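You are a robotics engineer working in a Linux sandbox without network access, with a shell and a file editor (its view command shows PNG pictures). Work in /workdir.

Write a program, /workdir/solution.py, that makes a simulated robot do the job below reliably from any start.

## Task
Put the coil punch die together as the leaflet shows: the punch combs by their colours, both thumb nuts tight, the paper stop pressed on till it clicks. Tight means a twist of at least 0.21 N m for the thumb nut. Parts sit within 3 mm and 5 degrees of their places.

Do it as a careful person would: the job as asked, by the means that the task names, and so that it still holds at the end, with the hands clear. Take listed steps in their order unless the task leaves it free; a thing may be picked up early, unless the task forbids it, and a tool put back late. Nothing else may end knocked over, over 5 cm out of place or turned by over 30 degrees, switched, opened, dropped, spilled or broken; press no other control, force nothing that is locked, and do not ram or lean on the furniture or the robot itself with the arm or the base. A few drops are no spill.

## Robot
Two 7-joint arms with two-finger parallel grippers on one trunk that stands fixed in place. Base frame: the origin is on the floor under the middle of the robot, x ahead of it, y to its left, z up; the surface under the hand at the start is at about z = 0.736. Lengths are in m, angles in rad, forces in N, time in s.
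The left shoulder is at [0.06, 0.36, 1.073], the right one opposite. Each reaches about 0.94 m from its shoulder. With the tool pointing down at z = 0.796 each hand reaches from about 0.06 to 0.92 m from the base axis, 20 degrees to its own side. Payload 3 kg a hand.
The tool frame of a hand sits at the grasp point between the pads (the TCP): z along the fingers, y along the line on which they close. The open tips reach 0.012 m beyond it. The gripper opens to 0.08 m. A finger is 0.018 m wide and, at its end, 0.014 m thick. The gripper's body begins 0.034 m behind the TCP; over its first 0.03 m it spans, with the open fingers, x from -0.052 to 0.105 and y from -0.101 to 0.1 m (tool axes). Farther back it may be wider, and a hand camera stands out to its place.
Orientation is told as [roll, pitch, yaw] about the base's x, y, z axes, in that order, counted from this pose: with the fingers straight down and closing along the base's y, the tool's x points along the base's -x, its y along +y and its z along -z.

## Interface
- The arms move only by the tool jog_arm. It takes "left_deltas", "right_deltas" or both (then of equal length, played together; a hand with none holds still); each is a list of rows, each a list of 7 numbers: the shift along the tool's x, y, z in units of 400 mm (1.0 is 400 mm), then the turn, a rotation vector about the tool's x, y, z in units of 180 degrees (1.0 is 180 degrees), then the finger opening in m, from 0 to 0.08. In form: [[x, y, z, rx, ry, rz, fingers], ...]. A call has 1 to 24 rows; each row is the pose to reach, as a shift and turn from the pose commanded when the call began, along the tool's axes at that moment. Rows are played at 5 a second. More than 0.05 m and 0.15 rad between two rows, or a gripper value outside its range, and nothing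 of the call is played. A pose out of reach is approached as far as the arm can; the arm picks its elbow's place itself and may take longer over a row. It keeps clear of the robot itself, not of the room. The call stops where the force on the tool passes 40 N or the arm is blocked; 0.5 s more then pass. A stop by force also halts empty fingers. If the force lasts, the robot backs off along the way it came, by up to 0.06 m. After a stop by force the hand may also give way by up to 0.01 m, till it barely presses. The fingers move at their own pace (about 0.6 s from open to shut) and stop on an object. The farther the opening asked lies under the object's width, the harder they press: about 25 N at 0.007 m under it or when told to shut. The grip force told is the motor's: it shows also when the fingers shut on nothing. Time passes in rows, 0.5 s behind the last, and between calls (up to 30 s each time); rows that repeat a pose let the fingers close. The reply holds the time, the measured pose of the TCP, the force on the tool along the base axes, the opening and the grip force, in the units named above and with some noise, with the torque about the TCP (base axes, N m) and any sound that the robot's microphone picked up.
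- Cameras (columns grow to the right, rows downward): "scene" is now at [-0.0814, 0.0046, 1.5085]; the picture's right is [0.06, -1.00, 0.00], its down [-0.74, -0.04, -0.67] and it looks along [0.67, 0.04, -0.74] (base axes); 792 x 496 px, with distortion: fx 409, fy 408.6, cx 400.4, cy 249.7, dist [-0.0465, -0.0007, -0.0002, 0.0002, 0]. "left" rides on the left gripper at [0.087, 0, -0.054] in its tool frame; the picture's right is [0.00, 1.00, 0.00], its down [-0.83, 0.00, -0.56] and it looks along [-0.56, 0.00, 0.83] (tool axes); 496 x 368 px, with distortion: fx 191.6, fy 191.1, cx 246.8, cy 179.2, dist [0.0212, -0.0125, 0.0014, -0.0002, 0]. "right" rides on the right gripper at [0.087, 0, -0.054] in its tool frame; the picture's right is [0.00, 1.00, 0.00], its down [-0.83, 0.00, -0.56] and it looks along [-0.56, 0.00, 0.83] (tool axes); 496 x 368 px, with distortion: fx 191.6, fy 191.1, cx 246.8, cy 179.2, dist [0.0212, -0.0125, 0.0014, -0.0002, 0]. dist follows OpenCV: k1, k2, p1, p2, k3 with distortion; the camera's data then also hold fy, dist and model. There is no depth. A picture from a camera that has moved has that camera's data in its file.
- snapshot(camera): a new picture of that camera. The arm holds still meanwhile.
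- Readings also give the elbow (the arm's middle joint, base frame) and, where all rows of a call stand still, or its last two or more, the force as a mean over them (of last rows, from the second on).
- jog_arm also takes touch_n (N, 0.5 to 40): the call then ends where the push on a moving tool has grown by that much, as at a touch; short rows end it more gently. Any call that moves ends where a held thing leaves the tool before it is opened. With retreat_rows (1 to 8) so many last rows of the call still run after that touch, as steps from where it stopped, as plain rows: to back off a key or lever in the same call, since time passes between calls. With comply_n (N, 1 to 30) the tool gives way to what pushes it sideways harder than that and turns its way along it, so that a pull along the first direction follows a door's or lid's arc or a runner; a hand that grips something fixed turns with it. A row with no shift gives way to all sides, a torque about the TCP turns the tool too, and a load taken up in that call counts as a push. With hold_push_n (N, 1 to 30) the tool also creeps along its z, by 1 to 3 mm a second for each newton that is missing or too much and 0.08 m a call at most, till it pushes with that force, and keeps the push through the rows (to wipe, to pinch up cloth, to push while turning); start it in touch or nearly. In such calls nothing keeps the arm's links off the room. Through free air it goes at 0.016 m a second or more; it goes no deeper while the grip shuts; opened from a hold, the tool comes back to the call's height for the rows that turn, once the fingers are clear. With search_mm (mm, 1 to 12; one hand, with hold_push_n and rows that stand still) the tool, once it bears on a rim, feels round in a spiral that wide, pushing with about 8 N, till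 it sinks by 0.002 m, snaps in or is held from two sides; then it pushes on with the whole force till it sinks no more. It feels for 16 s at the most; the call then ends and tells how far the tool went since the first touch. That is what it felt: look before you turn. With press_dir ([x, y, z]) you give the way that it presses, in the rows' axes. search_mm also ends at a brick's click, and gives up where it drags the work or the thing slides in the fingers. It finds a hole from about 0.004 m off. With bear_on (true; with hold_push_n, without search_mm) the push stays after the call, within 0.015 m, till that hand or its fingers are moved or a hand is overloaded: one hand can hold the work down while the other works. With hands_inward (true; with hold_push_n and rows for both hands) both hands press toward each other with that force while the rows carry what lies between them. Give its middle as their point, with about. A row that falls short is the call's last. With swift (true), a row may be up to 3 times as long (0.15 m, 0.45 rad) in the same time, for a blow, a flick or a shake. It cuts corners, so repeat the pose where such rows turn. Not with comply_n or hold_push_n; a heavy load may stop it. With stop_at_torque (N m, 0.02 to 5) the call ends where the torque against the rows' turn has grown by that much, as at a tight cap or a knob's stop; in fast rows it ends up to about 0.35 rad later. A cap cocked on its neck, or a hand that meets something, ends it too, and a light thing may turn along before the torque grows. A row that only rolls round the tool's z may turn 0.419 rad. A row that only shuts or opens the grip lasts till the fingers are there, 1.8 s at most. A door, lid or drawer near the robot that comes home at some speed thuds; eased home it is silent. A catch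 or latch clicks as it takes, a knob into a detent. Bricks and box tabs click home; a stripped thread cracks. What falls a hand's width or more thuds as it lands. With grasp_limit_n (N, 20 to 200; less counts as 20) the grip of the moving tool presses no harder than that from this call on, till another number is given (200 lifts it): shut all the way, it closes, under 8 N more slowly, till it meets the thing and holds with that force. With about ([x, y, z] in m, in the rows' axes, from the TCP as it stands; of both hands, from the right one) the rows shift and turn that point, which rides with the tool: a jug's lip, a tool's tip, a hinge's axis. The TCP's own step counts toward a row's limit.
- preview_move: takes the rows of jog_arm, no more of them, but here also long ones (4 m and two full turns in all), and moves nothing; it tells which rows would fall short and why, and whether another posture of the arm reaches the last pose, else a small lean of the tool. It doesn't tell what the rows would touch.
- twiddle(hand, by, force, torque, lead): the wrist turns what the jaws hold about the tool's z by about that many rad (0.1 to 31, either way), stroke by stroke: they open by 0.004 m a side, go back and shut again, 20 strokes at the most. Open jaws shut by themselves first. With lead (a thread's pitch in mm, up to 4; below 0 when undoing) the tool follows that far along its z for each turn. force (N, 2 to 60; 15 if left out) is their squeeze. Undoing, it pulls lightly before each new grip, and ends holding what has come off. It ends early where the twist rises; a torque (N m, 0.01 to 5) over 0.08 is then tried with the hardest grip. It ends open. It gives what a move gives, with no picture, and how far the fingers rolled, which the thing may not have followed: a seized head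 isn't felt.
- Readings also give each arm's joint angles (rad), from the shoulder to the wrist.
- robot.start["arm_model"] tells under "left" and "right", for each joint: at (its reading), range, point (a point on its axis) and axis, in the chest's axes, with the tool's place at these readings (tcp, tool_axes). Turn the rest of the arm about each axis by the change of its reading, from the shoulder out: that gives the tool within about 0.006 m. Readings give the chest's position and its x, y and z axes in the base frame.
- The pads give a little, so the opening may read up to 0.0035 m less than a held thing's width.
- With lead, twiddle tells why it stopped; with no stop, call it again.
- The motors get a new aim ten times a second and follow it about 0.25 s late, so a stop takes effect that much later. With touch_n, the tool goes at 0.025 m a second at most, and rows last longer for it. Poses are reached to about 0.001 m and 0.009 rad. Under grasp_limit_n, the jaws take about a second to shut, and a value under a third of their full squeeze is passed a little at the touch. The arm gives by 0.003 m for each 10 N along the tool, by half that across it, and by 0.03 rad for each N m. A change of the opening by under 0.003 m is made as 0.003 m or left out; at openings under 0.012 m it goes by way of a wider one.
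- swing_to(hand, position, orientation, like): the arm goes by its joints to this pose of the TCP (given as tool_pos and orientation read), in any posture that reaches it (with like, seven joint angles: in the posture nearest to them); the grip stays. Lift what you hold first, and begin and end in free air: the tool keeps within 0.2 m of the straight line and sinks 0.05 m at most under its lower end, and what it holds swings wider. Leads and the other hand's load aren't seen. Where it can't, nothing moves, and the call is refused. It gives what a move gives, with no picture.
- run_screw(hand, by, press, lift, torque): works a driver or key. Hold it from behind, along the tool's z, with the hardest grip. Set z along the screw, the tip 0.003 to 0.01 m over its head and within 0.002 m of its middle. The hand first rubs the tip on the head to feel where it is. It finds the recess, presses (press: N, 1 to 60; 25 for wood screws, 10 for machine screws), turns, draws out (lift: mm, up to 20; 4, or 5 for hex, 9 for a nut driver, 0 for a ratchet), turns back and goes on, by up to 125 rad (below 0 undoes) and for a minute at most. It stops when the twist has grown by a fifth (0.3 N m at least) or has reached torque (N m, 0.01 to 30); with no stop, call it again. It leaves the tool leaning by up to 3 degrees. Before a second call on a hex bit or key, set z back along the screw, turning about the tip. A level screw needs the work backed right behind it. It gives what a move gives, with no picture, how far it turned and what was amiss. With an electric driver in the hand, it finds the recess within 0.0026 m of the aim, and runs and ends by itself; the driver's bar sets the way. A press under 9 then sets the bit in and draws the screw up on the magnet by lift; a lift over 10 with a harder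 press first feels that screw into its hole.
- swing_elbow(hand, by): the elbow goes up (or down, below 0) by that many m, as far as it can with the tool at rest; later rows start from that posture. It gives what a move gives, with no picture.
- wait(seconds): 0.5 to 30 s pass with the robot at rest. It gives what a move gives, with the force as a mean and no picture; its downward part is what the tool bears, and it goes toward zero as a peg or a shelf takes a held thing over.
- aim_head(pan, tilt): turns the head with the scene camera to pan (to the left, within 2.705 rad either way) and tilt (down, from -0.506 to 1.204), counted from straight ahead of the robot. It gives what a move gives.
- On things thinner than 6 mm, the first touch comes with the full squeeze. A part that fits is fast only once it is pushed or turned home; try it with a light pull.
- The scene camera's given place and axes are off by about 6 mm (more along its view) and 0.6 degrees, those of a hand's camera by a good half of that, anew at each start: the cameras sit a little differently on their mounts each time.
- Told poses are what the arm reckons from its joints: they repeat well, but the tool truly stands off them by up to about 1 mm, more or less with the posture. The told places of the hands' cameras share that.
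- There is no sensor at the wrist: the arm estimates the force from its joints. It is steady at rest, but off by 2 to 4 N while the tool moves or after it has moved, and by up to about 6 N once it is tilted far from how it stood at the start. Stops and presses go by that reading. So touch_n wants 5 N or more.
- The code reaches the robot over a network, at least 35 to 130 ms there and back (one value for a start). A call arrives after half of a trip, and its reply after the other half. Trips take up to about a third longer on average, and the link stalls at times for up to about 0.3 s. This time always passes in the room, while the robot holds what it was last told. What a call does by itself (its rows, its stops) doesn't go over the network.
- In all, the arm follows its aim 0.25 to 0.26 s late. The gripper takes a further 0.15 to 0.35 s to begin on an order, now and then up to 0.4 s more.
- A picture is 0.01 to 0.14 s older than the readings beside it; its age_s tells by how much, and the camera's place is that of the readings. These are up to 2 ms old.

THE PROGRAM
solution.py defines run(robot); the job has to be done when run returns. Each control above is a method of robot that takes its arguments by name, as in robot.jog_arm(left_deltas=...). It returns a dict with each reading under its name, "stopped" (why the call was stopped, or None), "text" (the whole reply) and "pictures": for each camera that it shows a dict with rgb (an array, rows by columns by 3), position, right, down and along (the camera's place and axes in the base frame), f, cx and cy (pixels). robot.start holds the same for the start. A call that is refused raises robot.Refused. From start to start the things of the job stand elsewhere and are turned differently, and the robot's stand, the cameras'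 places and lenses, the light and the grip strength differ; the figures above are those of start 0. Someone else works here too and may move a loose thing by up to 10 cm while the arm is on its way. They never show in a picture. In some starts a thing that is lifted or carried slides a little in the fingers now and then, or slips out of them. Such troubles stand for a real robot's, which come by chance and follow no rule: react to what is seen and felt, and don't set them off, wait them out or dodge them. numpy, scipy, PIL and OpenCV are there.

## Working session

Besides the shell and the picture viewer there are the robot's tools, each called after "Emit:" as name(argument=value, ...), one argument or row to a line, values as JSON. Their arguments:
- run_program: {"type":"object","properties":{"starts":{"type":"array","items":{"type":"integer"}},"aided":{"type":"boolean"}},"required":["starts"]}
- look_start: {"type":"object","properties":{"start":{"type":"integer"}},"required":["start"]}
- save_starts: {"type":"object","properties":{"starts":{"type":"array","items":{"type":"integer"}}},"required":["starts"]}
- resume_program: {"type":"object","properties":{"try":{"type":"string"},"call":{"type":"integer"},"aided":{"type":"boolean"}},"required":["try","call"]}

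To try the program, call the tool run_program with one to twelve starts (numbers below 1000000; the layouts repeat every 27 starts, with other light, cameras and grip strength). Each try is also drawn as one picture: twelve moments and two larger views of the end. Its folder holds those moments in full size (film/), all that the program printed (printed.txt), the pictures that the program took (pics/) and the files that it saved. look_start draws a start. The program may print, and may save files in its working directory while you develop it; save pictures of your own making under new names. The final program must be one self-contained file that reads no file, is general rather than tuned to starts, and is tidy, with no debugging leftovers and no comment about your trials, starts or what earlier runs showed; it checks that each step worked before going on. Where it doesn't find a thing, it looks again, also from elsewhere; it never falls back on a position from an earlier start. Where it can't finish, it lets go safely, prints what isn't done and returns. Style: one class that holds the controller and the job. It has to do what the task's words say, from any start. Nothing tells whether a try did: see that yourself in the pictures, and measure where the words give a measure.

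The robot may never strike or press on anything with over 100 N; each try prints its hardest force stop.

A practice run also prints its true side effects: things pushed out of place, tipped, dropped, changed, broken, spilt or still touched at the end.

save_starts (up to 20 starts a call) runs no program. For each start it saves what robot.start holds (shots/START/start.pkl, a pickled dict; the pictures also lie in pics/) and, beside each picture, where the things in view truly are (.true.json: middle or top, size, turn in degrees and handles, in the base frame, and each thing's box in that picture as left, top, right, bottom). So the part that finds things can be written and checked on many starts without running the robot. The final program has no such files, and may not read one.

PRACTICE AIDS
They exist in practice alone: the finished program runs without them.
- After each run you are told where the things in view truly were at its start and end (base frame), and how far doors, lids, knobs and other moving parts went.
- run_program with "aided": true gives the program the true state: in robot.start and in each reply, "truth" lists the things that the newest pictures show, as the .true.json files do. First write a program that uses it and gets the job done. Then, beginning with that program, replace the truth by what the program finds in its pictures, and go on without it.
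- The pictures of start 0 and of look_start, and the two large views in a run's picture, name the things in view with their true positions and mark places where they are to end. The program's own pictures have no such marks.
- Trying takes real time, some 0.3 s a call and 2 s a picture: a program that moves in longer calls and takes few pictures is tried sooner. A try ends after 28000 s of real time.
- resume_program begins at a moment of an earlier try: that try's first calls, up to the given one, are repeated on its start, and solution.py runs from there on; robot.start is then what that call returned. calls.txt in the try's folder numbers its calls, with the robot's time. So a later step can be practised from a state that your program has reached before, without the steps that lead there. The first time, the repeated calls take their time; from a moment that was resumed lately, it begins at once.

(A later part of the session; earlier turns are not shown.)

```bash
cd /workdir; cat src/geo.py src/kin.py src/parts.py
```

```text
import itertools
from types import SimpleNamespace as Record

import cv2
import numpy as np
from scipy.linalg import block_diag
from scipy.spatial.transform import Rotation

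X, Y, Z = np.eye(3)
MM = 0.001


# ---------------------------------------------------------------- geometry

def frame(p=(0, 0, 0), R=None):
    """A 4x4 pose from a place and a rotation matrix."""
    T = np.eye(4)
    T[:3, 3] = p
    if R is not None:
        T[:3, :3] = R
    return T


def turn(axis, angle=1.0):
    """A 4x4 pose that turns about an axis through the origin."""
    return frame(R=Rotation.from_rotvec(np.asarray(axis, float) * angle).as_matrix())


def inv(T):
    return frame(-T[:3, :3].T @ T[:3, 3], T[:3, :3].T)


def apply(T, P):
    return np.asarray(P) @ T[:3, :3].T + T[:3, 3]


def norm(v):
    return np.sqrt(np.einsum('...i,...i->...', v, v))


def unit(v):
    return v / np.maximum(norm(v), 1e-12)[..., None]


def rotvec(R):
    return Rotation.from_matrix(R).as_rotvec()


def rotation(R):
    """The true rotation matrix nearest to a rounded one."""
    return Rotation.from_matrix(R).as_matrix()


def nudged(T, step):
    """The pose shifted by step[:3] and turned about its own origin by step[3:], both in outer axes."""
    return frame(T[:3, 3] + step[:3], Rotation.from_rotvec(step[3:]).as_matrix() @ T[:3, :3])


def offset(A, B):
    """The step that takes pose A to pose B."""
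    return np.r_[B[:3, 3] - A[:3, 3], rotvec(B[:3, :3] @ A[:3, :3].T)]


def spokes(count, shift=0.0):
    """Level unit vectors all round."""
    angles = (np.arange(count) + shift) * 2 * np.pi / count
    return np.c_[np.cos(angles), np.sin(angles), 0 * angles]


def box(centre, size, T=np.eye(4)):
    """A solid block, given in mm. A row holds the rotation, the middle, the half sizes and 'is round'."""
    T = frame(np.array(centre) * MM) @ T
    return np.r_[T[:3, :3].ravel(), T[:3, 3], np.array(size) * MM / 2, 0]


def rod(centre, diameter, length):
    """A solid cylinder along z, given in mm."""
    return np.r_[box(centre, (diameter, diameter, length))[:-1], 1]


def placed(solids, T):
    out = np.array(solids, float).reshape(-1, 16)
    out[:, :9] = (T[:3, :3] @ out[:, :9].reshape(-1, 3, 3)).reshape(-1, 9)
    out[:, 9:12] = apply(T, out[:, 9:12])
    return out


def corners(solid):
    """The corners of a block, or points round the rims of a rod."""
    around = spokes(16) if solid[15] else np.array([[1, 1, 0], [1, -1, 0], [-1, 1, 0], [-1, -1, 0]])
    return (np.vstack([around + Z, around - Z]) * solid[12:15]) @ solid[:9].reshape(3, 3).T + solid[9:12]


def inside_axes(solids, P):
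    """The points in the axes of each solid: 3 x solids x points."""
    axes = solids[:, :9].reshape(-1, 3, 3).transpose(2, 0, 1)
    return axes @ P.T - (axes * solids[:, 9:12]).sum(-1, keepdims=True)


def distance(solids, P):
    """Signed distance from each solid to each point: solids x points."""
    L = inside_axes(solids, P)
    q = np.abs(L) - solids[:, 12:15].T[..., None]
    rounds = solids[:, 15] > 0
    q[0, rounds] = np.hypot(L[0, rounds], L[1, rounds]) - solids[rounds, 12:13]
    q[1, rounds] = -1
    return np.sqrt((np.maximum(q, 0) ** 2).sum(0)) + np.minimum(q.max(0), 0)


def first_hits(solids, eye, P, slack=0.0):
    """The share of the way from the eye to each point at which it enters a solid; infinite where it doesn't."""
    if not len(P):
        return np.zeros(0)
    line = P.mean(0) - eye
    along = np.clip((solids[:, 9:12] - eye) @ line / (line @ line), 0, 1)
    gap = norm(eye + along[:, None] * line - solids[:, 9:12])
    solids = solids[gap < norm(P - eye - line).max() + norm(solids[:, 12:15])]
    start = inside_axes(solids, eye[None])
    way = inside_axes(solids, P) - start + 1e-12
    half = np.maximum(solids[:, 12:15].T[..., None] - slack, 0.1 * MM)
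    t1, t2 = (-half - start) / way, (half - start) / way
    enter, leave = np.minimum(t1, t2), np.maximum(t1, t2)
    rounds = solids[:, 15] > 0
    a, d = start[:2, rounds], way[:2, rounds]
    dd, ad = (d * d).sum(0), (a * d).sum(0)
    root = ad ** 2 - dd * ((a * a).sum(0) - half[0, rounds] ** 2)
    root = np.where(root > 0, np.sqrt(np.abs(root)), -1.0)
    enter[0, rounds], leave[0, rounds] = (-ad - root) / dd, (-ad + root) / dd
    enter, leave = np.maximum(enter.max(0), 0), leave.min(0)
    return np.where(enter < leave, enter, np.inf).min(0, initial=np.inf)


def hidden(solids, P, eye, slack=0.25 * MM):
    """Which of the points lie behind one of the solids, seen from the eye."""
    return first_hits(solids, eye, P, slack) < 1


# ---------------------------------------------------------------- the table top as a map of heights

MAP_CORNER = np.array([0.25, -0.7])
MAP_CELLS = np.array([900, 1550])


def cells_of(P):
    """The index of the 1 mm map cell under each point."""
    ij = np.clip((P[..., :2] - MAP_CORNER) / MM + 0.5, 0, MAP_CELLS - 1).astype(np.int32)
    return ij[..., 0], ij[..., 1]


def height_map(solids, table):
    """The height of the topmost surface in each map cell."""
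    heights = np.full(MAP_CELLS, table, np.float32)
    for s in solids:
        (i0, i1), (j0, j1) = ((k.min(), k.max() + 1) for k in cells_of(corners(s)))
        P = np.stack(np.meshgrid(np.arange(i0, i1) * MM + MAP_CORNER[0], np.arange(j0, j1) * MM + MAP_CORNER[1],
                                 indexing='ij'), -1)
        P = np.c_[P.reshape(-1, 2), np.full(P.size // 2, s[11])]
        tops = s[11] + 100 * (1 - first_hits(s[None], s[9:12] + 100 * Z, P)).reshape(i1 - i0, j1 - j0)
        heights[i0:i1, j0:j1] = np.maximum(heights[i0:i1, j0:j1], tops)
    return heights


def widened(heights, radius):
    """The map with all that stands on it grown sideways by a radius in mm."""
    return cv2.dilate(heights, cv2.getStructuringElement(cv2.MORPH_ELLIPSE, (2 * radius + 1,) * 2))


# ---------------------------------------------------------------- the robot's own shape

DOWN = frame(R=np.diag([-1.0, 1.0, -1.0]))
LENS = frame([0.087, 0, -0.054], Rotation.from_matrix([[0, -0.827, -0.562], [1, 0, 0], [0, -0.562, 0.827]]).as_matrix())
PALM = np.array([box((0, 0, -44), (40, 204, 20)), box((0, 0, -82), (52, 204, 56)), box((-40, 0, -61), (25, 35, 37))])
CAMERA_BODY = np.array([box((90, 0, -64), (27, 28, 27), turn(Y, -0.6)), box((55, 0, -81), (56, 12, 12), turn(Y, -0.35))])
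WRIST = np.array([rod((0, 0, -190), 92, 160), box((0, -60, -133), (50, 64, 46))])


def finger_solids(opening):
    inner = opening / MM / 2
    return np.array([solid for s in (-1, 1) for solid in (
        box((0, s * (inner + 7), 3), (18, 14, 18)), box((0, s * (inner + 14), -11), (19, 11, 26), turn(X, s * 0.5)),
        box((0, s * (inner + 19), -27), (21, 14, 16)))])


def surface_points(solids, spacing):
    """Points that cover the surfaces of the solids, edges and corners included."""
    out = []
    for s in solids:
        half = s[12:15]
        G = np.stack(np.meshgrid(*[np.linspace(-h, h, int(np.ceil(2 * h / spacing)) + 1) for h in half]), -1)
        G = G[(np.abs(G) > half - 1e-9).any(-1)]
        if s[15]:
            G[:, :2] *= (np.abs(G[:, :2]).max(1) / np.maximum(norm(G[:, :2]), 1e-9))[:, None]
        out.append(G @ s[:9].reshape(3, 3).T + s[9:12])
    out = np.vstack(out)
    return out[distance(np.asarray(solids), out).min(0) > -0.5 * MM]


BODY_POINTS = np.vstack([surface_points(PALM[:1], 8 * MM), surface_points(np.vstack([PALM[1:], WRIST]), 16 * MM),
                         surface_points(np.vstack([PALM[2:], CAMERA_BODY]), 8 * MM)])
FINGER_POINTS = surface_points(finger_solids(0.02), 4.7 * MM)


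def finger_points(opening):
    return FINGER_POINTS + np.sign(FINGER_POINTS[:, 1:2]) * Y * (opening - 0.02) / 2


def make_arm(model, chest):
    """One arm's joint axes and tool pose in the base frame, at the model's readings."""
    axes = unit(np.array(model['axis']) @ chest[:3, :3].T)
    points = apply(chest, model['point'])
    cross = np.array([np.cross(np.eye(3), a) for a in axes])
    tool = chest @ frame(model['tcp'], Rotation.from_matrix(np.array(model['tool_axes']).T).as_matrix())
    low, high = np.array(model['range']).T + [[0.15, 0.1, 0.15, 0.35, 0.15, 0.12, 0.15], [-0.12] * 7]
    return Record(at=np.array(model['at']), axes=axes, points=points, cross=cross, tool=tool, low=low, high=high)


def forward(arm, q):
    """For rows of joint angles: the tool poses, and the joints' points and axes."""
    T = np.tile(np.eye(4), (len(q), 1, 1))
    points, axes = np.empty((2, len(q), 7, 3))
    for j in range(7):
        points[:, j], axes[:, j] = T[:, :3, :3] @ arm.points[j] + T[:, :3, 3], T[:, :3, :3] @ arm.axes[j]
        angle = (q[:, j] - arm.at[j])[:, None, None]
        T[:, :3, :3] = T[:, :3, :3] @ (np.eye(3) + np.sin(angle) * arm.cross[j]
                                       + (1 - np.cos(angle)) * (arm.cross[j] @ arm.cross[j]))
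        T[:, :3, 3] = points[:, j] - T[:, :3, :3] @ arm.points[j]
    return T @ arm.tool, points, axes


EASY_JOINTS = np.array([0.0, 0.3, 0.0, 1.8, 0.0, 0.9, -0.8])
JOINT_UNEASE = np.array([0.25, 0.1, 0.7, 0.0, 0.25, 0.1, 0.08])


def inverse(arm, goals, q, easing=0.5, rounds=36):
    """Joint angles that reach the goal poses, found from the rows q, and whether they do."""
    q = np.array(q, float)
    low, high = arm.low, arm.high
    for k in range(rounds):
        T, points, axes = forward(arm, q)
        miss = np.c_[goals[:, :3, 3] - T[:, :3, 3], 0.3 * rotvec(goals[:, :3, :3] @ T[:, :3, :3].transpose(0, 2, 1))]
        if k == rounds - 1 or (k > 2 and not easing and np.abs(miss).max() < 1e-4):
            break
        J = np.concatenate([np.cross(axes, T[:, None, :3, 3] - points), 0.3 * axes], -1)
        wish = easing * (k < rounds - 8) * JOINT_UNEASE * (EASY_JOINTS - q)
        J *= np.where((q <= low) | (q >= high), 0.15, 1.0)[..., None] if k % 3 else 1.0
        rest = miss - (wish[:, None] @ J)[:, 0]
        step = wish + (J @ np.linalg.solve(J.transpose(0, 2, 1) @ J + 1e-4 * np.eye(6), rest[..., None]))[..., 0]
        q = np.clip(q + step * np.minimum(1, 0.5 / (np.abs(step).max(1, keepdims=True) + 1e-9)), low, high)
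    return q, norm(miss) < 0.7 * MM


def unease(arm, q):
    """How awkward postures are: far from an easy one, or near the joints' ends."""
    room = np.minimum(q - arm.low, arm.high - q)
    return (JOINT_UNEASE * (q - EASY_JOINTS) ** 2).sum(-1) + (np.maximum(0.3 - room, 0) ** 2).sum(-1) * 8


LINK_RADII = np.array([0.085] * 3 + [0.08] + [0.07] * 4 + [0.065, 0.06, 0.055])


def link_balls(arm, q):
    """Middles of balls that cover the arm from the upper arm to the wrist: postures x balls x 3."""
    T, points, _ = forward(arm, q)
    shoulder, elbow, wrist = points[:, 1], points[:, 3], points[:, 5]
    flange = T[:, :3, 3] - 0.207 * T[:, :3, 2]
    return np.stack([shoulder + s * (elbow - shoulder) for s in (0.4, 0.7, 1.0)]
                    + [elbow + s * (wrist - elbow) for s in (0.2, 0.4, 0.6, 0.8, 1.0)]
                    + [(wrist + flange) / 2, flange, flange + 0.04 * T[:, :3, 2]], 1)


def between(a, b, diameter):
    """A solid cylinder from one point to another."""
    R = Rotation.align_vectors([unit(b - a)], [Z])[0].as_matrix()
    return placed(rod((0, 0, 0), diameter, norm(b - a) / MM), frame((a + b) / 2, R))[0]


def arm_solids(arm, q, T, opening):
    """The solids of an arm and its hand that can come in a camera's way."""
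    joints = forward(arm, q[None])[1][0]
    links = [between(joints[1], joints[3], 150), between(joints[3], joints[5], 130),
             between(joints[5], apply(T, -0.207 * Z), 110)]
    return np.vstack([links, placed(np.vstack([finger_solids(opening), PALM, WRIST]), T)])


# ---------------------------------------------------------------- the things of the job (sizes in mm, as they look)

PILLARS = (-85, 85)
AXIS = 12


def bores(x, diameter, thickness):
    return [hole((x, 0, k * thickness / 2), diameter, k) for k in (-1, 1)]


def plate_shape(thickness, pierced, colour):
    marks = [m for x in PILLARS for m in bores(x, 10.8, thickness)]
    marks += [m for k in range(20 * pierced) for m in bores((k - 9.5) * 6.2, 4, thickness)]
    return shape([box((0, 0, 0), (203.6, 35.6, thickness))], marks, 4, kind='plate', colour=colour)


def comb_shape(length, colour):
    pins = [rod(((k - 1.5) * 6.2, 0, -9.5 - length / 2), 2.9, length + 1) for k in range(4)]
    return shape([box((0, 0, 0), (23.6, 15.6, 19.6))] + pins, kind='comb', colour=colour)


PAN = shape([box((0, 0, 0), (131, 26, 17.6))], [stroke((-62, y, 8.8), (62, y, 8.8), 4) for y in (-10.1, 10.1)], 4,
            kind='pan', colour='orange')
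DIE_PLATE = plate_shape(10, True, 'slate')
GUIDE_PLATE = plate_shape(12, True, 'gold')
TOP_BAR = plate_shape(12, False, 'steel')
COMBS = {'blue': comb_shape(21, 'blue'), 'yellow': comb_shape(23, 'yellow'), 'red': comb_shape(25, 'red')}
RING = shape([rod((0, 0, 0), 24.6, 6)], bores(0, 11.4, 6), kind='ring', colour='gold')
SLEEVE = shape([rod((0, 0, 0), 22, 20.6)], bores(0, 11.4, 20.6), kind='sleeve', colour='black')
NUT = shape([rod((0, 0, 3), 28, 11.8), rod((0, 0, -5.7), 17.5, 6.2)], bores(0, 8.5, 17.7), kind='nut', colour='steel')
STOP = shape([rod((0, 0, 0), 20, 36)], [hole((0, 0, -18), 6.4, -1)], kind='stop', colour='white')

SHOE = shape([box((0, 0, 9.2), (219.7, 99.5, 13.6)), rod((-72.7, -31, 23), 5.4, 14)]
             + [s for x in PILLARS for s in (box((x + np.sign(x), AXIS, 26), (35.6, 39.6, 20)),
                                             rod((x, AXIS, 67), 10, 62), rod((x, AXIS, 105), 7.8, 14))],
             [stroke((-50, AXIS + y, 17.5), (50, AXIS + y, 17.5), 4) for y in (-16.7, 16.7)], 4,
             [rod((x, AXIS, 112.5), 7, 1) for x in PILLARS], kind='shoe', colour='green')
PEGS = [rod((x, y, 10 + h / 2), d, h) for y in (32, 96) for x, d, h in ((-75, 9, 10), (5, 16, 12), (5, 9, 22))]
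PEGS += [rod((5, y, 15), 6, 10) for y in (-32, -96)]
BOARD = shape([box((0, 0, 5), (249, 259, 10))] + [box((85, 48 * k, 24), (22, 34, 28)) for k in range(-2, 3)],
              spacing=4, unseen=PEGS, kind='board', colour='wood')
RACK = shape([box((0, 0, 5), (238.5, 198.5, 10))] + [box((0, y, 16), (220, 9.5, 12)) for y in (-55, 55)], spacing=4,
             kind='rack', colour='wood')
LEAFLET = shape([box((0, 0, 5), (1, 420, 297), turn(Y, 0.5) @ frame((0, 0, 0.1485)))], spacing=8, kind='leaflet',
                colour='white')
```

```bash
cd /workdir; cat src/vis.py
```

```text
# ---------------------------------------------------------------- shapes and their edges
# An edge row holds: place, direction, the normals of its two faces, their widths, 'shows only as an outline',
# and how telling the point is for a first search.

def box_edges(half, spacing):
    rows = []
    for k, sa, sb in itertools.product(range(3), (-1, 1), (-1, 1)):
        a, b, E = (k + 1) % 3, (k + 2) % 3, np.eye(3)
        span = half[k] - min(2 * MM, half[k] / 2)
        count = int(np.clip(2 * span / spacing + 1, 2, 40))
        rows += [np.r_[s * E[k] + sa * half[a] * E[a] + sb * half[b] * E[b], E[k], sa * E[a], sb * E[b],
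                       2 * half[b], 2 * half[a], 0, count ** -0.7] for s in np.linspace(-span, span, count)]
    return np.array(rows)


def rod_edges(half, spacing):
    radius, count = half[0], 12 if half[0] < 3 * MM else 28
    sides = zip(spokes(count), spokes(count, -0.5), spokes(count, 0.5))
    heights = np.linspace(-1, 1, max(2, int(2 * half[2] / spacing))) * (half[2] - MM)
    rows = [np.r_[radius * out + h * Z, Z, before, after, 1, 1, 1, min(0.25, radius * 100)]
            for out, before, after in sides for h in heights]
    if radius > 2 * MM:
        rows += [np.r_[radius * out + k * half[2] * Z, np.cross(Z, out), k * Z, out, 2 * radius, 2 * half[2], 0, 0.2]
                 for out in spokes(int(2 * np.pi * radius / spacing)) for k in (-1, 1)]
    return np.array(rows)


def hole(centre, diameter, facing=1):
    """The edge rows of a bore's mouth, given in mm."""
    return np.array([np.r_[(centre + diameter / 2 * out) * MM, np.cross(Z, out), facing * Z, facing * Z, 1, 1, 0,
                           0.2 if diameter > 5 else 1e-4] for out in spokes(max(8, int(diameter * 2)))])


def stroke(start, end, spacing, facing=Z):
    """The edge rows of a straight line on a face, given in mm."""
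    start, end = np.array(start, float), np.array(end, float)
    count = int(norm(end - start) / spacing) + 1
    return np.array([np.r_[(start + (k + 0.5) / count * (end - start)) * MM, unit(end - start), facing, facing,
                           1, 1, 0, 0.05] for k in range(count)])


def shape(solids, marks=(), spacing=2.0, unseen=(), **more):
    """A rigid thing: its solids and the edges to be looked for. Unseen solids block views and hands only."""
    edges = []
    for s in solids:
        rows = rod_edges(s[12:15], min(spacing, 2.5) * MM) if s[15] else box_edges(s[12:15], spacing * MM)
        rows[:, :12] = (rows[:, :12].reshape(-1, 4, 3) @ s[:9].reshape(3, 3).T).reshape(-1, 12)
        rows[:, :3] += s[9:12]
        edges.append(rows)
    every, edges = np.array([*solids, *unseen]), np.vstack([*edges, *marks])
    edges = edges[distance(every, edges[:, :3] + 0.3 * MM * (edges[:, 6:9] + edges[:, 9:12])).min(0) > -0.25 * MM]
    hull = np.vstack([corners(s) for s in every])
    order = np.argsort(np.random.default_rng(0).exponential(1 / edges[:, 15]))
    return Record(solids=every, edges=edges[order], hull=hull, radius=norm(hull).max(), **more)


def facing_eye(edges, eyes):
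    """For eyes in a shape's axes: how squarely each edge's two faces are seen, and whether the edge shows."""
    facing = np.stack([eyes @ n.T - (n * edges[:, :3]).sum(1) for n in (edges[:, 6:9], edges[:, 9:12])], -1)
    facing /= norm(eyes)[:, None, None]
    return facing, np.where(edges[:, 14] > 0, facing[..., 0] * facing[..., 1] < 0, np.maximum(*facing.T).T > 0.05)


def seen_edges(form, T, view, others):
    """The edge points of a shape at pose T that this view can show, in the shape's axes, and their trust."""
    eye = view.T[:3, 3]
    own_eye = apply(inv(T), eye)
    facing, shows = (a[0] for a in facing_eye(form.edges, own_eye[None]))
    width = facing * form.edges[:, 12:14] * view.focal / norm(own_eye)
    trust = np.where(((width > 0.4) & (width < 3)).any(1) & (form.edges[:, 14] == 0), 0.25, 1.0)
    world = apply(T, form.edges[:, :3])
    shows[shows] = in_picture(view, *project(view, world[shows]))
    shows[shows] = ~hidden(view.robot, world[shows], eye, -1.5 * MM)
    shows[shows] = ~hidden(np.vstack([placed(form.solids, T), others]), world[shows], eye)
    return form.edges[shows, :3], form.edges[shows, 3:6], trust[shows]


# ---------------------------------------------------------------- pictures

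def project(view, P):
    """Pixels of base-frame points, and the points in the camera's axes."""
    C = (P - view.T[:3, 3]) @ view.T[:3, :3]
    return C[..., :2] / np.maximum(C[..., 2:], 1e-3) * view.focal + view.centre, C


def rays(view, uv):
    return unit(np.concatenate([(uv - view.centre) / view.focal, np.ones_like(uv[..., :1])], -1) @ view.T[:3, :3].T)


def in_picture(view, uv, C, border=5):
    within = (uv > border) & (uv < view.size - 1 - border)
    return (C[..., 2] > 0.02) & within[..., 0] & within[..., 1]


def sample(image, uv, how=cv2.INTER_LINEAR):
    """The image's values at any array of pixels; zero outside it."""
    count = uv.size // 2
    width = 64 if count < 100000 else 4096
    grid = np.zeros((count // width + 1, width, 2), np.float32)
    grid.reshape(-1, 2)[:count] = uv.reshape(-1, 2)
    out = cv2.remap(image, grid, None, how)
    return out.reshape((-1,) + image.shape[2:])[:count].reshape(uv.shape[:-1] + image.shape[2:])


def edge_normals(view, P, D):
    """Pixels of edge points, the edges' normals there, and how the pixels' shift along them follows the points."""
    uv, C = project(view, P)
    xy, d = C[..., :2] / C[..., 2:], D @ view.T[:3, :3]
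    along = unit(d[..., :2] - xy * d[..., 2:])
    n = np.stack([-along[..., 1], along[..., 0]], -1)
    slope = np.concatenate([n, -(n * xy).sum(-1, keepdims=True)], -1) * view.focal / C[..., 2:]
    return uv, n, slope @ view.T[:3, :3].T


def find_edges(view, uv, n, reach):
    """How far along its normal the picture's edge lies from each pixel, and how clear that edge is (0 to 1)."""
    steps = np.arange(-reach - 1, reach + 1.01, 0.5)
    line = uv[:, None] + steps[:, None] * n[:, None]
    gx, gy = sample(view.gx, line, cv2.INTER_CUBIC), sample(view.gy, line, cv2.INTER_CUBIC)
    nx, ny = n[:, :1, None], n[:, 1:, None]
    change, aslant = norm(gx * nx + gy * ny), norm(gx * ny - gy * nx)
    strength = (np.maximum(change - aslant, 0) * sample(view.gain, line))[:, 1:-1]
    before, mid, after = change[:, :-2], change[:, 1:-1], change[:, 2:]
    worth = np.sqrt(strength) * ((mid >= before) & (mid > after)) * np.exp(-0.5 * (steps[1:-1] / reach) ** 2)
    rows, best = np.arange(len(uv)), worth.argmax(1)
    before, mid, after, strength = (a[rows, best] for a in (before, mid, after, strength))
    shift = steps[1:-1][best] + 0.25 * np.clip((after - before) / np.maximum(2 * mid - before - after, 1e-9), -1, 1)
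    return shift, (worth[rows, best] > 0) * strength ** 2 / (strength ** 2 + 9)


def pixel_grid(view, step):
    return np.stack(np.meshgrid(*[np.arange((step - 1) / 2, k, step) for k in view.size]), -1)


def make_view(picture, camera, robot):
    """A picture made ready for measuring; robot holds the solids of the arms as they stood."""
    rgb = picture['rgb'].astype(np.float32) / 255
    told = frame(picture['position'], rotation(np.array([picture[k] for k in ('right', 'down', 'along')]).T))
    view = Record(camera=camera, focal=float(picture['f']), centre=np.array([picture['cx'], picture['cy']]),
                  size=np.array(rgb.shape[1::-1]), told=told, T=told @ camera.error, robot=robot, maps={})
    lens, ideal = (np.array([[view.focal, 0, picture['cx']], [0, fy, picture['cy']], [0, 0, 1]])
                   for fy in (picture.get('fy', view.focal), view.focal))
    grid = cv2.initUndistortRectifyMap(lens, np.array(picture.get('dist', np.zeros(5)), float), None, ideal,
                                       tuple(view.size), cv2.CV_32FC1)
    rgb = np.clip(cv2.remap(rgb, *grid, cv2.INTER_CUBIC, borderMode=cv2.BORDER_REPLICATE), 0.005, None)
    uv, eye = pixel_grid(view, 4), view.T[:3, 3]
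    covered = hidden(robot, eye + rays(view, uv).reshape(-1, 3), eye, -1.5 * MM).reshape(uv.shape[:2])
    view.clear = 1 - cv2.resize(np.float32(covered), tuple(view.size))
    if camera.name == 'scene':
        white = 0.75 * np.median(rgb[rgb.min(-1) >= np.percentile(rgb.min(-1), 85)], 0)
    else:
        hand = rgb[cv2.erode(1 - view.clear, np.ones((15, 15))) > 0.9]
        white = np.median(hand[hand.min(-1) >= np.median(hand.min(-1))], 0)
    light = cv2.GaussianBlur((rgb / white) ** 2.2, (0, 0), 0.6)
    view.rgb = light ** (1 / 2.2)
    view.gx, view.gy = (cv2.Sobel(light, cv2.CV_32F, k, 1 - k, ksize=3) / 8 for k in (1, 0))
    view.gain = (norm(light) + 0.03) ** -0.55
    view.gain /= np.median(norm(view.gx) * view.gain)
    return view


def grain(view, blur):
    """A map of the picture's edges: their direction as a doubled angle (two channels), and where it is clear."""
    if blur not in view.maps:
        xx, yy, xy = ((a * b).sum(-1) * view.gain ** 2 for a, b in ((view.gx, view.gx), (view.gy, view.gy),
                                                                     (view.gx, view.gy)))
        power = xx + yy
        scale = view.clear / (np.sqrt(power * cv2.dilate(power, np.ones((5, 5)))) + 25)
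        view.maps[blur] = np.dstack([cv2.GaussianBlur(a * scale, (0, 0), blur) * (1 + blur / 2)
                                     for a in (xx - yy, 2 * xy)] + [view.clear])
    return view.maps[blur]


# ---------------------------------------------------------------- fitting shapes to pictures

def belief(T, shift, tilt, spin=None, axes=np.eye(3)):
    """An expected pose with its weight, from how far it may be shifted (mm) and turned (rad) along the axes."""
    spread = np.r_[np.ones(3) * shift * MM, np.ones(3) * tilt if spin is None else [tilt, tilt, spin]]
    both = np.kron(np.eye(2), axes)
    return T, both @ np.diag(spread ** -2.0) @ both.T


def solids_of(things):
    return np.vstack([placed(t.form.solids, t.T) for t in things] + [np.zeros((0, 16))])


def adjust(things, beliefs, views, others=(), reaches=((5, 4, 3), (2, 2, 1.5)), sway=None, cameras=()):
    """Moves the things till their edges lie on the pictures' edges, as far as the beliefs about them allow.

    sway tells for each view by how many mm it may be out of its place; the cameras' mounts are fitted as well.
    """
    sway = np.zeros(len(views)) if sway is None else np.ones(len(views)) * sway
    swayed = np.zeros((len(views), 6))
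    first_view, first_camera = 6 * len(things), 6 * (len(things) + len(views))
    size = first_camera + 6 * len(cameras)
    for group in reaches:
        around = [solids_of([o for o in (*things, *others) if o is not t]) for t in things]
        sights = [(i, j, *seen_edges(t.form, t.T, v, around[i])) for i, t in enumerate(things)
                  for j, v in enumerate(views)]
        for reach in group:
            pulls = [(offset(t.T, T), weight) for t, (T, weight) in zip(things, beliefs)]
            pulls += [(-now, belief(None, s + 1e-3, (s + 1e-3) * 0.003)[1]) for now, s in zip(swayed, sway)]
            pulls += [(offset(c.error, np.eye(4)), belief(None, 6, 0.01)[1]) for c in cameras]
            held, blocks = block_diag(*[weight for _, weight in pulls]), []
            for i, j, P, D, trust in sights:
                if len(P):
                    T, view = things[i].T, views[j]
                    P = apply(T, P)
                    uv, n, slope = edge_normals(view, P, D @ T[:3, :3].T)
                    shift, clear = find_edges(view, uv, n, reach)
                    of_view = -np.c_[slope, np.cross(P - view.T[:3, 3], slope)]
                    J, at = [slope, np.cross(P - T[:3, 3], slope), of_view], [6 * i, first_view + 6 * j]
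                    for k, camera in enumerate(cameras):
                        if camera is view.camera:
                            J.append(of_view @ np.kron(np.eye(2), view.told[:3, :3]))
                            at.append(first_camera + 6 * k)
                    blocks.append((np.hstack(J), (np.array(at)[:, None] + np.arange(6)).ravel(), shift,
                                   clear * trust * 2 / np.sqrt(1 + len(P) / 100)))
            step = np.zeros(size)
            for width in (reach, 0.4 * reach, 0.25 * reach):
                H, g = held.copy(), held @ np.concatenate([way for way, _ in pulls])
                for J, at, shift, weight in blocks:
                    weighted = J.T * (weight / (1 + ((shift - J @ step[at]) / width) ** 2) ** 2)
                    H[np.ix_(at, at)] += weighted @ J
                    g[at] += weighted @ shift
                step = np.linalg.solve(H, g)
            step = step.reshape(-1, 6)
            for t, move in zip(things, step):
                t.T = nudged(t.T, move)
            for camera, move in zip(cameras, step[first_camera // 6:]):
                camera.error = nudged(camera.error, move)
            swayed += step[len(things):len(things) + len(views)]
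            for view, move, s in zip(views, swayed, sway):
                if s or cameras:
                    view.T = nudged(view.told @ view.camera.error, move)


def edge_agreement(form, T, views, others):
    """The share of a shape's visible edges that the pictures show, and how many edge points were in view."""
    hits = count = 0
    for view in views:
        P, D, trust = seen_edges(form, T, view, others)
        if len(P):
            shift, clear = find_edges(view, *edge_normals(view, apply(T, P), D @ T[:3, :3].T)[:2], 1.5)
            hits += (trust * clear * np.exp(-0.5 * (shift / 0.6) ** 2)).sum()
            count += trust.sum()
    return hits / (count + 5), count


def sweep(form, turns, places, views, blur, points=60):
    """How well a shape's edges suit the pictures, for each of its turns (poses) at each of the places."""
    hits, count = np.zeros((2, len(places), len(turns)), np.float32)
    for view in views:
        eyes = np.einsum('nji,nj->ni', turns[:, :3, :3], view.T[:3, 3] - places.mean(0) - turns[:, :3, 3])
        shows = facing_eye(form.edges, eyes)[1]
        shows[:, 0] |= ~shows.any(1)
        which, row = np.nonzero(shows & (shows.cumsum(1) <= points))
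        P, D = (np.einsum('nij,nj->ni', turns[which, :3, :3], form.edges[row, k:k + 3]) for k in (0, 3))
        P += turns[which, :3, 3]
        n = edge_normals(view, P + places.mean(0), D)[1]
        doubled = np.float32([n[:, 0] ** 2 - n[:, 1] ** 2, 2 * n[:, 0] * n[:, 1]])
        starts = np.searchsorted(which, np.arange(len(turns)))
        lens = np.array([[view.focal, 0, view.centre[0]], [0, view.focal, view.centre[1]], [0, 0, 1]]) @ view.T[:3, :3].T
        A, B = np.float32(lens @ P.T), np.float32((places - view.T[:3, 3]) @ lens.T)
        chunk = max(1, 200000 // len(P))
        for k in range(0, len(places), chunk):
            u, v, w = A[:, None] + B[k:k + chunk].T[:, :, None]
            w = np.maximum(w, 1e-3)
            found = sample(grain(view, blur), np.stack([u / w, v / w], -1), cv2.INTER_NEAREST)
            hits[k:k + chunk] += np.add.reduceat(found[..., 0] * doubled[0] + found[..., 1] * doubled[1], starts, 1)
            count[k:k + chunk] += np.add.reduceat(found[..., 2], starts, 1)
    return hits / (count + points / 2)
```

```bash
cd /workdir; cat src/find.py; cat src/ctl0.py
```

```text
# ---------------------------------------------------------------- finding things

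ANY = (-999, -998, 998, 999)
COLOURS = {  # hue, saturation and brightness: each counts fully between its middle numbers
    'green': ((122, 137, 153, 163), (0.15, 0.3, 1, 2), (0.1, 0.25, 0.85, 1.2)),
    'wood': ((8, 18, 39, 47), (0.22, 0.33, 0.56, 0.68), (0.2, 0.4, 9, 10)),
    'orange': ((7, 14, 25, 32), (0.48, 0.62, 1, 2), (0.15, 0.35, 9, 10)),
    'blue': ((204, 214, 240, 260), (0.3, 0.45, 1, 2), (0.15, 0.3, 9, 10)),
    'yellow': ((30, 39, 52, 65), (0.45, 0.75, 1, 2), (0.25, 0.5, 9, 10)),
    'red': ((-25, -10, 8, 15), (0.35, 0.52, 1, 2), (0.2, 0.4, 9, 10)),
    'gold': ((27, 34, 48, 60), (0.45, 0.75, 1, 2), (0.25, 0.5, 9, 10)),
    'black': (ANY, (-1, 0, 0.35, 0.55), (-1, 0, 0.33, 0.55)),
    'slate': (ANY, (-1, 0, 0.2, 0.35), (0.05, 0.15, 0.55, 0.9)),
    'steel': (ANY, (-1, 0, 0.1, 0.22), (0.35, 0.6, 9, 10)),
    'white': (ANY, (-1, 0, 0.11, 0.2), (0.55, 0.85, 9, 10))}

SEARCH = {  # in mm: the grid's step, the radius that shows the colour, the radius tried, the heights of the middle
    'leaflet': (16, 70, 200, 135, 135), 'board': (8, 60, 90, 5, 5), 'rack': (8, 50, 90, 5, 5),
    'shoe': (6, 25, 80, 9, 9), 'plate': (4, 14, 115, 5, 30), 'pan': (4, 10, 75, 8, 30),
    'comb': (3, 5, 7, 7, 36), 'ring': (3, 9, 7, 2, 13), 'sleeve': (3, 7, 7, 9, 15), 'nut': (3, 9, 8, 5, 16),
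    'stop': (3, 7, 10, 9, 19)}
SWEEP = {'leaflet': (4, 40), 'board': (2.5, 100), 'rack': (2.5, 100), 'shoe': (2, 100), 'plate': (1.4, 60), 'pan': (1.4, 60)}
CLEAR_RATING = 0.55
FIXTURES = ('leaflet', 'board', 'rack', 'shoe')


def likeness(view, colour):
    """A map of how much each pixel has the colour, with a second channel for where the picture is clear."""
    if colour not in view.maps:
        hsv = cv2.cvtColor(view.rgb, cv2.COLOR_RGB2HSV)
        hsv[..., 0] -= 360 * (hsv[..., 0] > 300)
        like = np.prod([np.interp(hsv[..., k], ends, (0, 1, 1, 0)) for k, ends in enumerate(COLOURS[colour])], 0)
        view.maps[colour] = np.float32(np.dstack([like * view.clear, view.clear]))
    return view.maps[colour]


def colour_votes(views, colour, P, solids, plain=None):
    """How well each point shows the colour in the pictures where none of the solids hides it.

    plain tells for an eye and its rays which of them end on a backdrop that cannot mislead.
    """
    total = np.zeros((len(P), 2), np.float32)
    for view in views:
        eye = view.T[:3, 3]
        uv, C = project(view, P)
        inside = np.flatnonzero(in_picture(view, uv, C))
        if plain is None:
            inside = inside[~hidden(solids, P[inside], eye)]
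        elif len(inside):
            coarse = pixel_grid(view, 4)
            ways = rays(view, coarse).reshape(-1, 3)
            depth = 2 * first_hits(solids, eye, eye + 2 * ways)
            depth = np.where(plain(eye, ways), depth, 0).reshape(coarse.shape[:2])
            inside = inside[norm(C[inside]) < depth[tuple(np.int32(uv[inside, ::-1] / 4 + 0.125).T)] + 3 * MM]
        total[inside] += sample(likeness(view, colour), uv[inside]) * np.minimum(0.3 / norm(C[inside]), 1)[:, None]
    return total[:, 0] / (total[:, 1] + 0.2)


def within(polygon, P):
    """How far inside a convex, anticlockwise polygon the points lie."""
    along = unit(np.roll(polygon, -1, 0) - polygon)
    inward = np.c_[-along[:, 1], along[:, 0]]
    return (P[..., :2] @ inward.T - (polygon * inward).sum(1)).min(-1)


def grid_over(region, step):
    return np.stack(np.meshgrid(*[np.arange(a, b, step) for a, b in zip(region.min(0), region.max(0))], indexing='ij'), -1)


def bare_table(views, known, table, region):
    """The points of the region where the pictures show the bare table top, on a 5 mm grid."""
    grid = grid_over(region, 5 * MM)
    P = np.c_[grid.reshape(-1, 2), np.full(grid.size // 2, table)]
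    solids, shoe = solids_of(known), next(t for t in known if t.form is SHOE)
    near = P[np.abs(norm(P - shoe.T[:3, 3]) - 0.15) < 0.03]
    for view in views:
        uv = project(view, near[~hidden(solids, near, view.T[:3, 3])])[0]
        tint = view.rgb / view.rgb.sum(-1, keepdims=True)
        seen = sample(tint, uv[sample(view.clear, uv) > 0.9])
        seen = seen[seen[:, 0] < 0.32]
        like = norm(tint - np.median(seen, 0)) < 0.028 if len(seen) > 80 else None
        view.maps['table'] = np.float32(np.dstack([view.clear * (like & (view.rgb.sum(-1) > 1.2)), view.clear])
                                        if like is not None else np.zeros(tint.shape[:2] + (2,)))
    return grid, colour_votes(views, 'table', P, solids).reshape(grid.shape[:2]) > 0.45


def table_outline(grid, bare, inside):
    """The corners of the stretch of table that is joined to the point inside."""
    labels = cv2.connectedComponents(cv2.morphologyEx(np.uint8(bare), cv2.MORPH_OPEN, np.ones((4, 4))))[1]
    close = labels[(norm(grid - inside[:2]) < 0.3) & (labels > 0)]
    kept = np.flatnonzero(np.bincount(close) > 100)
    hull = cv2.convexHull(np.float32(grid[np.isin(labels, kept)]))
    return cv2.approxPolyDP(hull, 4 * MM, True)[:, 0].astype(float)


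def colour_patches(form, views, known, table, region, count):
    """Where the thing's colour shows most: for each patch, the places where the thing's middle may be."""
    step, core, tried, lowest, highest = np.array(SEARCH[form.kind]) * MM
    solids = solids_of(known)
    grid = grid_over(region, step)
    floor = np.where(within(region, grid) > -0.01, height_map(solids, table)[cells_of(grid)], np.float32(table + 1))
    misleading = solids_of([t for t in known if t.form.kind not in FIXTURES[1:]])

    def plain(eye, ways):
        ends = eye + ways * (eye[2] - table) / np.maximum(-ways[:, 2:], 0.05)
        return (within(region, ends) > 0) & ~hidden(misleading, ends, eye, -2 * MM)

    if form.kind in FIXTURES:
        levels, fits = np.array([table + lowest]), (floor < table + 0.05)[None]
    else:
        near = np.ones((2 * round(min(form.radius, 0.06) * 0.7 / step) + 1,) * 2)
        levels = table + np.arange(lowest, 50 * MM if form.radius < 0.05 else 32 * MM, 4 * MM)
        fits = ((levels[:, None, None] > cv2.erode(floor, np.ones((5, 5))) + MM)
                & (levels[:, None, None] < cv2.dilate(np.minimum(floor, table + 38 * MM), near) + highest + 2 * MM))
    P = np.stack(np.broadcast_arrays(grid[..., 0], grid[..., 1], levels[:, None, None]), -1)
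    if form is LEAFLET:
        yield P[fits & (P[..., 0] > 0.7)]
        return
    votes = np.zeros(fits.shape, np.float32)
    votes[fits] = colour_votes(views, form.colour, P[fits], solids, plain)
    blurred = [np.array([cv2.GaussianBlur(v, (0, 0), width / step) for v in votes])
               for width in (0.6 * core, 1.2 * form.radius)]
    worth = (blurred[0] - (form.radius < 0.05) * blurred[1]) * fits
    for _ in range(count):
        peak = np.unravel_index(worth.argmax(), worth.shape)
        if worth[peak] < 0.08:
            return
        apart = norm((P - P[peak])[..., :2])
        patch = (apart <= tried) & (worth > (0.3 if form.kind in FIXTURES else 0.5) * worth[peak]) & (np.abs(P[..., 2] - P[peak][2]) < 9 * MM)
        yield P[patch][np.argsort(-worth[patch])[:900]]
        worth[apart < max(tried, 1.6 * min(tried, 0.01))] = 0


def orientations(form, leaning):
    """The turns in which a thing is looked for: those in which it rests on a level surface, or any."""
    if form.kind in FIXTURES + ('plate', 'pan'):
        half = np.pi if form.kind in ('rack', 'plate', 'pan') else 2 * np.pi
        rolls = {'pan': (np.pi / 2, np.pi, -np.pi / 2), 'plate': (-0.25, 0.25)}.get(form.kind, (0,)) if leaning else (0,)
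        slopes = (-0.1, 0.1) * (leaning and form.kind not in FIXTURES)
        leans = [turn(X, a) for a in rolls] + [turn(Y, a) for a in slopes]
        headings = np.arange(*((-0.6, 0.6) if form.kind == 'leaflet' else (0, half)), 0.007 / form.radius)
        return np.array([turn(Z, a) @ lean for a in headings for lean in leans])
    last = 90 if form.kind in ('ring', 'sleeve') else 180
    out = []
    for tilt in np.radians(np.arange(0, last + 1, 18 if leaning else 90)):
        spins = [0] if form.kind != 'comb' else np.arange(0, 3.1, np.pi / (9 if leaning else 2 if tilt % np.pi else 15))
        headings = np.linspace(0, 2 * np.pi, max(1, round(np.sin(tilt) * (20 if leaning else 30))), endpoint=False)
        out += [turn(Z, a) @ turn(Y, tilt) @ turn(Z, b) for a in headings for b in spins]
    return np.array(out)


def loose_belief(thing, shift=4.0):
    """A weak belief that a thing is where it was last seen; fixtures stay level."""
    if thing.form.kind in FIXTURES:
        return belief(thing.T, [5 * shift, 5 * shift, shift / 2], 0.001, 0.1)
    return belief(thing.T, shift, 0.2)


def rating(thing, views, solids):
    """How well the pictures bear a thing out, by its edges and its colour; 0 to 1."""
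    body = thing.form.solids[0]
    inner = apply(thing.T, body[9:12] + (corners(body) - body[9:12]) * np.array([[[0.72]], [[0.55]]])).reshape(-1, 3)
    coloured = colour_votes(views, thing.form.colour, inner, solids).mean()
    return edge_agreement(thing.form, thing.T, views, solids)[0] * min(1, 0.35 + coloured)


def best_views(views, point, solids, count):
    """The views that show most of what lies round a point."""
    around, worth = point + 8 * MM * spokes(6) + 3 * MM * Z, []
    for view in views:
        uv, C = project(view, around)
        shown = sample(view.clear, uv) * in_picture(view, uv, C) * ~hidden(solids, around, view.T[:3, 3])
        worth.append(shown.mean() * view.focal / norm(C[0]))
    return [views[k] for k in np.argsort(worth)[::-1][:count] if worth[k] > 0]


def look_alikes(form):
    """Steps from a pose to others that are easily mistaken for it."""
    quarter = [turn(Z, k * np.pi / 2) for k in (1, 2, 3)]
    over = [turn(axis, k * np.pi / 2) for axis in (X, Y) for k in (1, -1)] + [turn(X, np.pi)]
    slid = {'plate': X * 6.2, 'pan': X * 5, 'leaflet': Y * 105}.get(form.kind)
    if slid is not None:
        return [frame(k * slid * MM) for k in (-2, -1, 1, 2)]
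    if form.kind == 'comb':
        return quarter[:1] + over + [a @ quarter[0] for a in over]
    return {'shoe': quarter[1:2], 'board': quarter, 'rack': quarter[:1], 'sleeve': over[:3:2], 'ring': []}.get(form.kind, over)


def fitted(form, T, views, known):
    """A thing fitted to the pictures from this pose on, with its rating."""
    thing = Record(form=form, T=T)
    reaches = ((10, 7), (4, 3), (2, 1.5)) if form.kind in FIXTURES else ((4, 3), (2, 1.5))
    adjust([thing], [loose_belief(thing)], views, known, reaches if form.radius > 0.05 else ((3, 2, 1.5),))
    thing.rating = rating(thing, views, solids_of(known))
    return thing


def best_rated(things):
    return max(things, key=lambda t: t.rating)


def likeliest(form, places, views, known, leaning):
    """The pose at one of these places that the pictures bear out best, as a thing with its rating."""
    turns = orientations(form, leaning) @ frame(-form.solids[0, 9:12])
    if form is not LEAFLET:
        views = best_views(views, places[0], solids_of(known), 8 if form.kind in FIXTURES else 5)
        places = places[:max(20, 90000 // len(turns))]
    scores = sweep(form, turns, places, views, *SWEEP.get(form.kind, (1.0, 60)))
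    found = []
    for _ in range(4):
        i, j = np.unravel_index(scores.argmax(), scores.shape)
        found.append(fitted(form, frame(places[i]) @ turns[j], views, known))
        alike = norm((turns[:, :3, :3] - turns[j, :3, :3]).reshape(-1, 9)) < min(0.02 / form.radius, 0.55)
        scores[np.ix_(norm(places - places[i]) < 2.5 * SEARCH[form.kind][0] * MM, alike)] = -1
    best = best_rated(found)
    if best.rating < 0.15:
        return best
    return best_rated([best] + [fitted(form, best.T @ step, views, known) for step in look_alikes(form)])


def detect(form, count, views, known, table, region):
    """The likeliest things of this shape in the region, the best first."""
    tries = []
    for places in colour_patches(form, views, known, table, region, count + 6):
        tries.append((likeliest(form, places, views, known, False), places))
        if len(distinct([t for t, _ in tries if t.rating > CLEAR_RATING])) >= count:
            break
    tries.sort(key=lambda pair: -pair[0].rating)
    leaning = [likeliest(form, places, views, known, True) for thing, places in tries[:count + 2]
               if form.kind not in FIXTURES and 0.12 < thing.rating < CLEAR_RATING]
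    return distinct([t for t, _ in tries] + leaning)


def distinct(things):
    """The things by their rating, without those that are a second guess at the same one."""
    things = sorted(things, key=lambda t: -t.rating)
    return [t for k, t in enumerate(things)
            if all(norm(t.T[:3, 3] - o.T[:3, 3]) > max(0.017, t.form.radius / 2) for o in things[:k])]
class Ctl:
    def __init__(self, robot):
        self.robot=robot; s=robot.start
        chest=frame(s['chest position'],np.array(s['chest axes']).T)
        self.hands={n:Record(name=n,arm=make_arm(s['arm_model'][n],chest),asked=s[n+'_width'],lens=None) for n in ('left','right')}
        self.read(s)
        for h in self.hands.values(): h.aim=h.T
        self.n=0
    def read(self,r):
        self.reply=r
        for n,h in self.hands.items():
            h.T=frame(r[n+'_tool_pos'],Rotation.from_euler('xyz',r[n+'_orientation']).as_matrix())@DOWN
            h.q=np.array(r[n+'_joint angles']); h.force=np.array(r[n+'_ft_force']); h.opening=r[n+'_width']; h.squeeze=r[n+'_gripper_force']
        return r
    def jog(self,h,goal,opening=None,step=.03,ang=.12,rest=1,**kw):
        if opening is not None: h.asked=opening
        d=offset(h.aim,goal); n=max(1,int(np.ceil(max(norm(d[:3])/step,norm(d[3:])/ang))))
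        path=[nudged(h.aim,d*k/n) for k in range(1,n+1)]+[goal]*rest
        while path:
            rows=[]
            for T in path[:24]:
                L=inv(h.aim)@T; rows.append([*map(float,L[:3,3]/.4),*map(float,rotvec(L[:3,:3])/np.pi),float(h.asked)])
            r=self.read(self.robot.jog_arm(**{h.name+'_deltas':rows},**kw))
            if r['stopped']: h.aim=h.T; print('stopped',r['stopped']); return r['stopped']
            h.aim=path[:24][-1]; path=path[24:]
    def solve(self,h,T):
        seeds=np.array([h.q]+[EASY_JOINTS+[0,0,a,0,b,0,c] for a,b in((0,0),(.7,-1),(-.7,1)) for c in(-2,0,2)])
        q,ok=inverse(h.arm,np.tile(T,(len(seeds),1,1)),seeds)
        if not ok.any(): return None
        return q[np.argmin(unease(h.arm,q)+1e3*~ok)]
    def swing(self,h,T):
        q=self.solve(h,T)
        if q is None: print('no ik'); return False
        t0=self.reply['time_s']; q0=h.q
        try: r=self.read(self.robot.swing_to(hand=h.name,position=[*map(float,T[:3,3])],orientation=[*map(float,Rotation.from_matrix((T@DOWN)[:3,:3]).as_euler('xyz'))],like=[*map(float,q)]))
        except self.robot.Refused as e: print('refused',e); return False
        h.aim=T
        print('swing dq %.2f dt %.1f'%(np.abs(q-q0).max(),r['time_s']-t0),'off',np.abs(h.q-q).max().round(2),(offset(T,h.T)*1000).round(1),r['stopped'] or '')
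        return True
    def snap(self,h,name):
        self.read(self.robot.wait(seconds=.5))
        r=self.robot.snapshot(camera=h.name); r['state']={k:v for k,v in self.reply.items() if k not in('pictures','text')}
        pickle.dump(r,open(f'snap_{name}.pkl','wb')); return r['pictures'][h.name]
def tool(yaw,pitch=0): return turn(Z,yaw)@turn(Y,pitch)@DOWN
def looking(target,R,dist):
    C=R@LENS; C[:3,3]=np.array(target)-dist*C[:3,2]; return C@inv(LENS)
```

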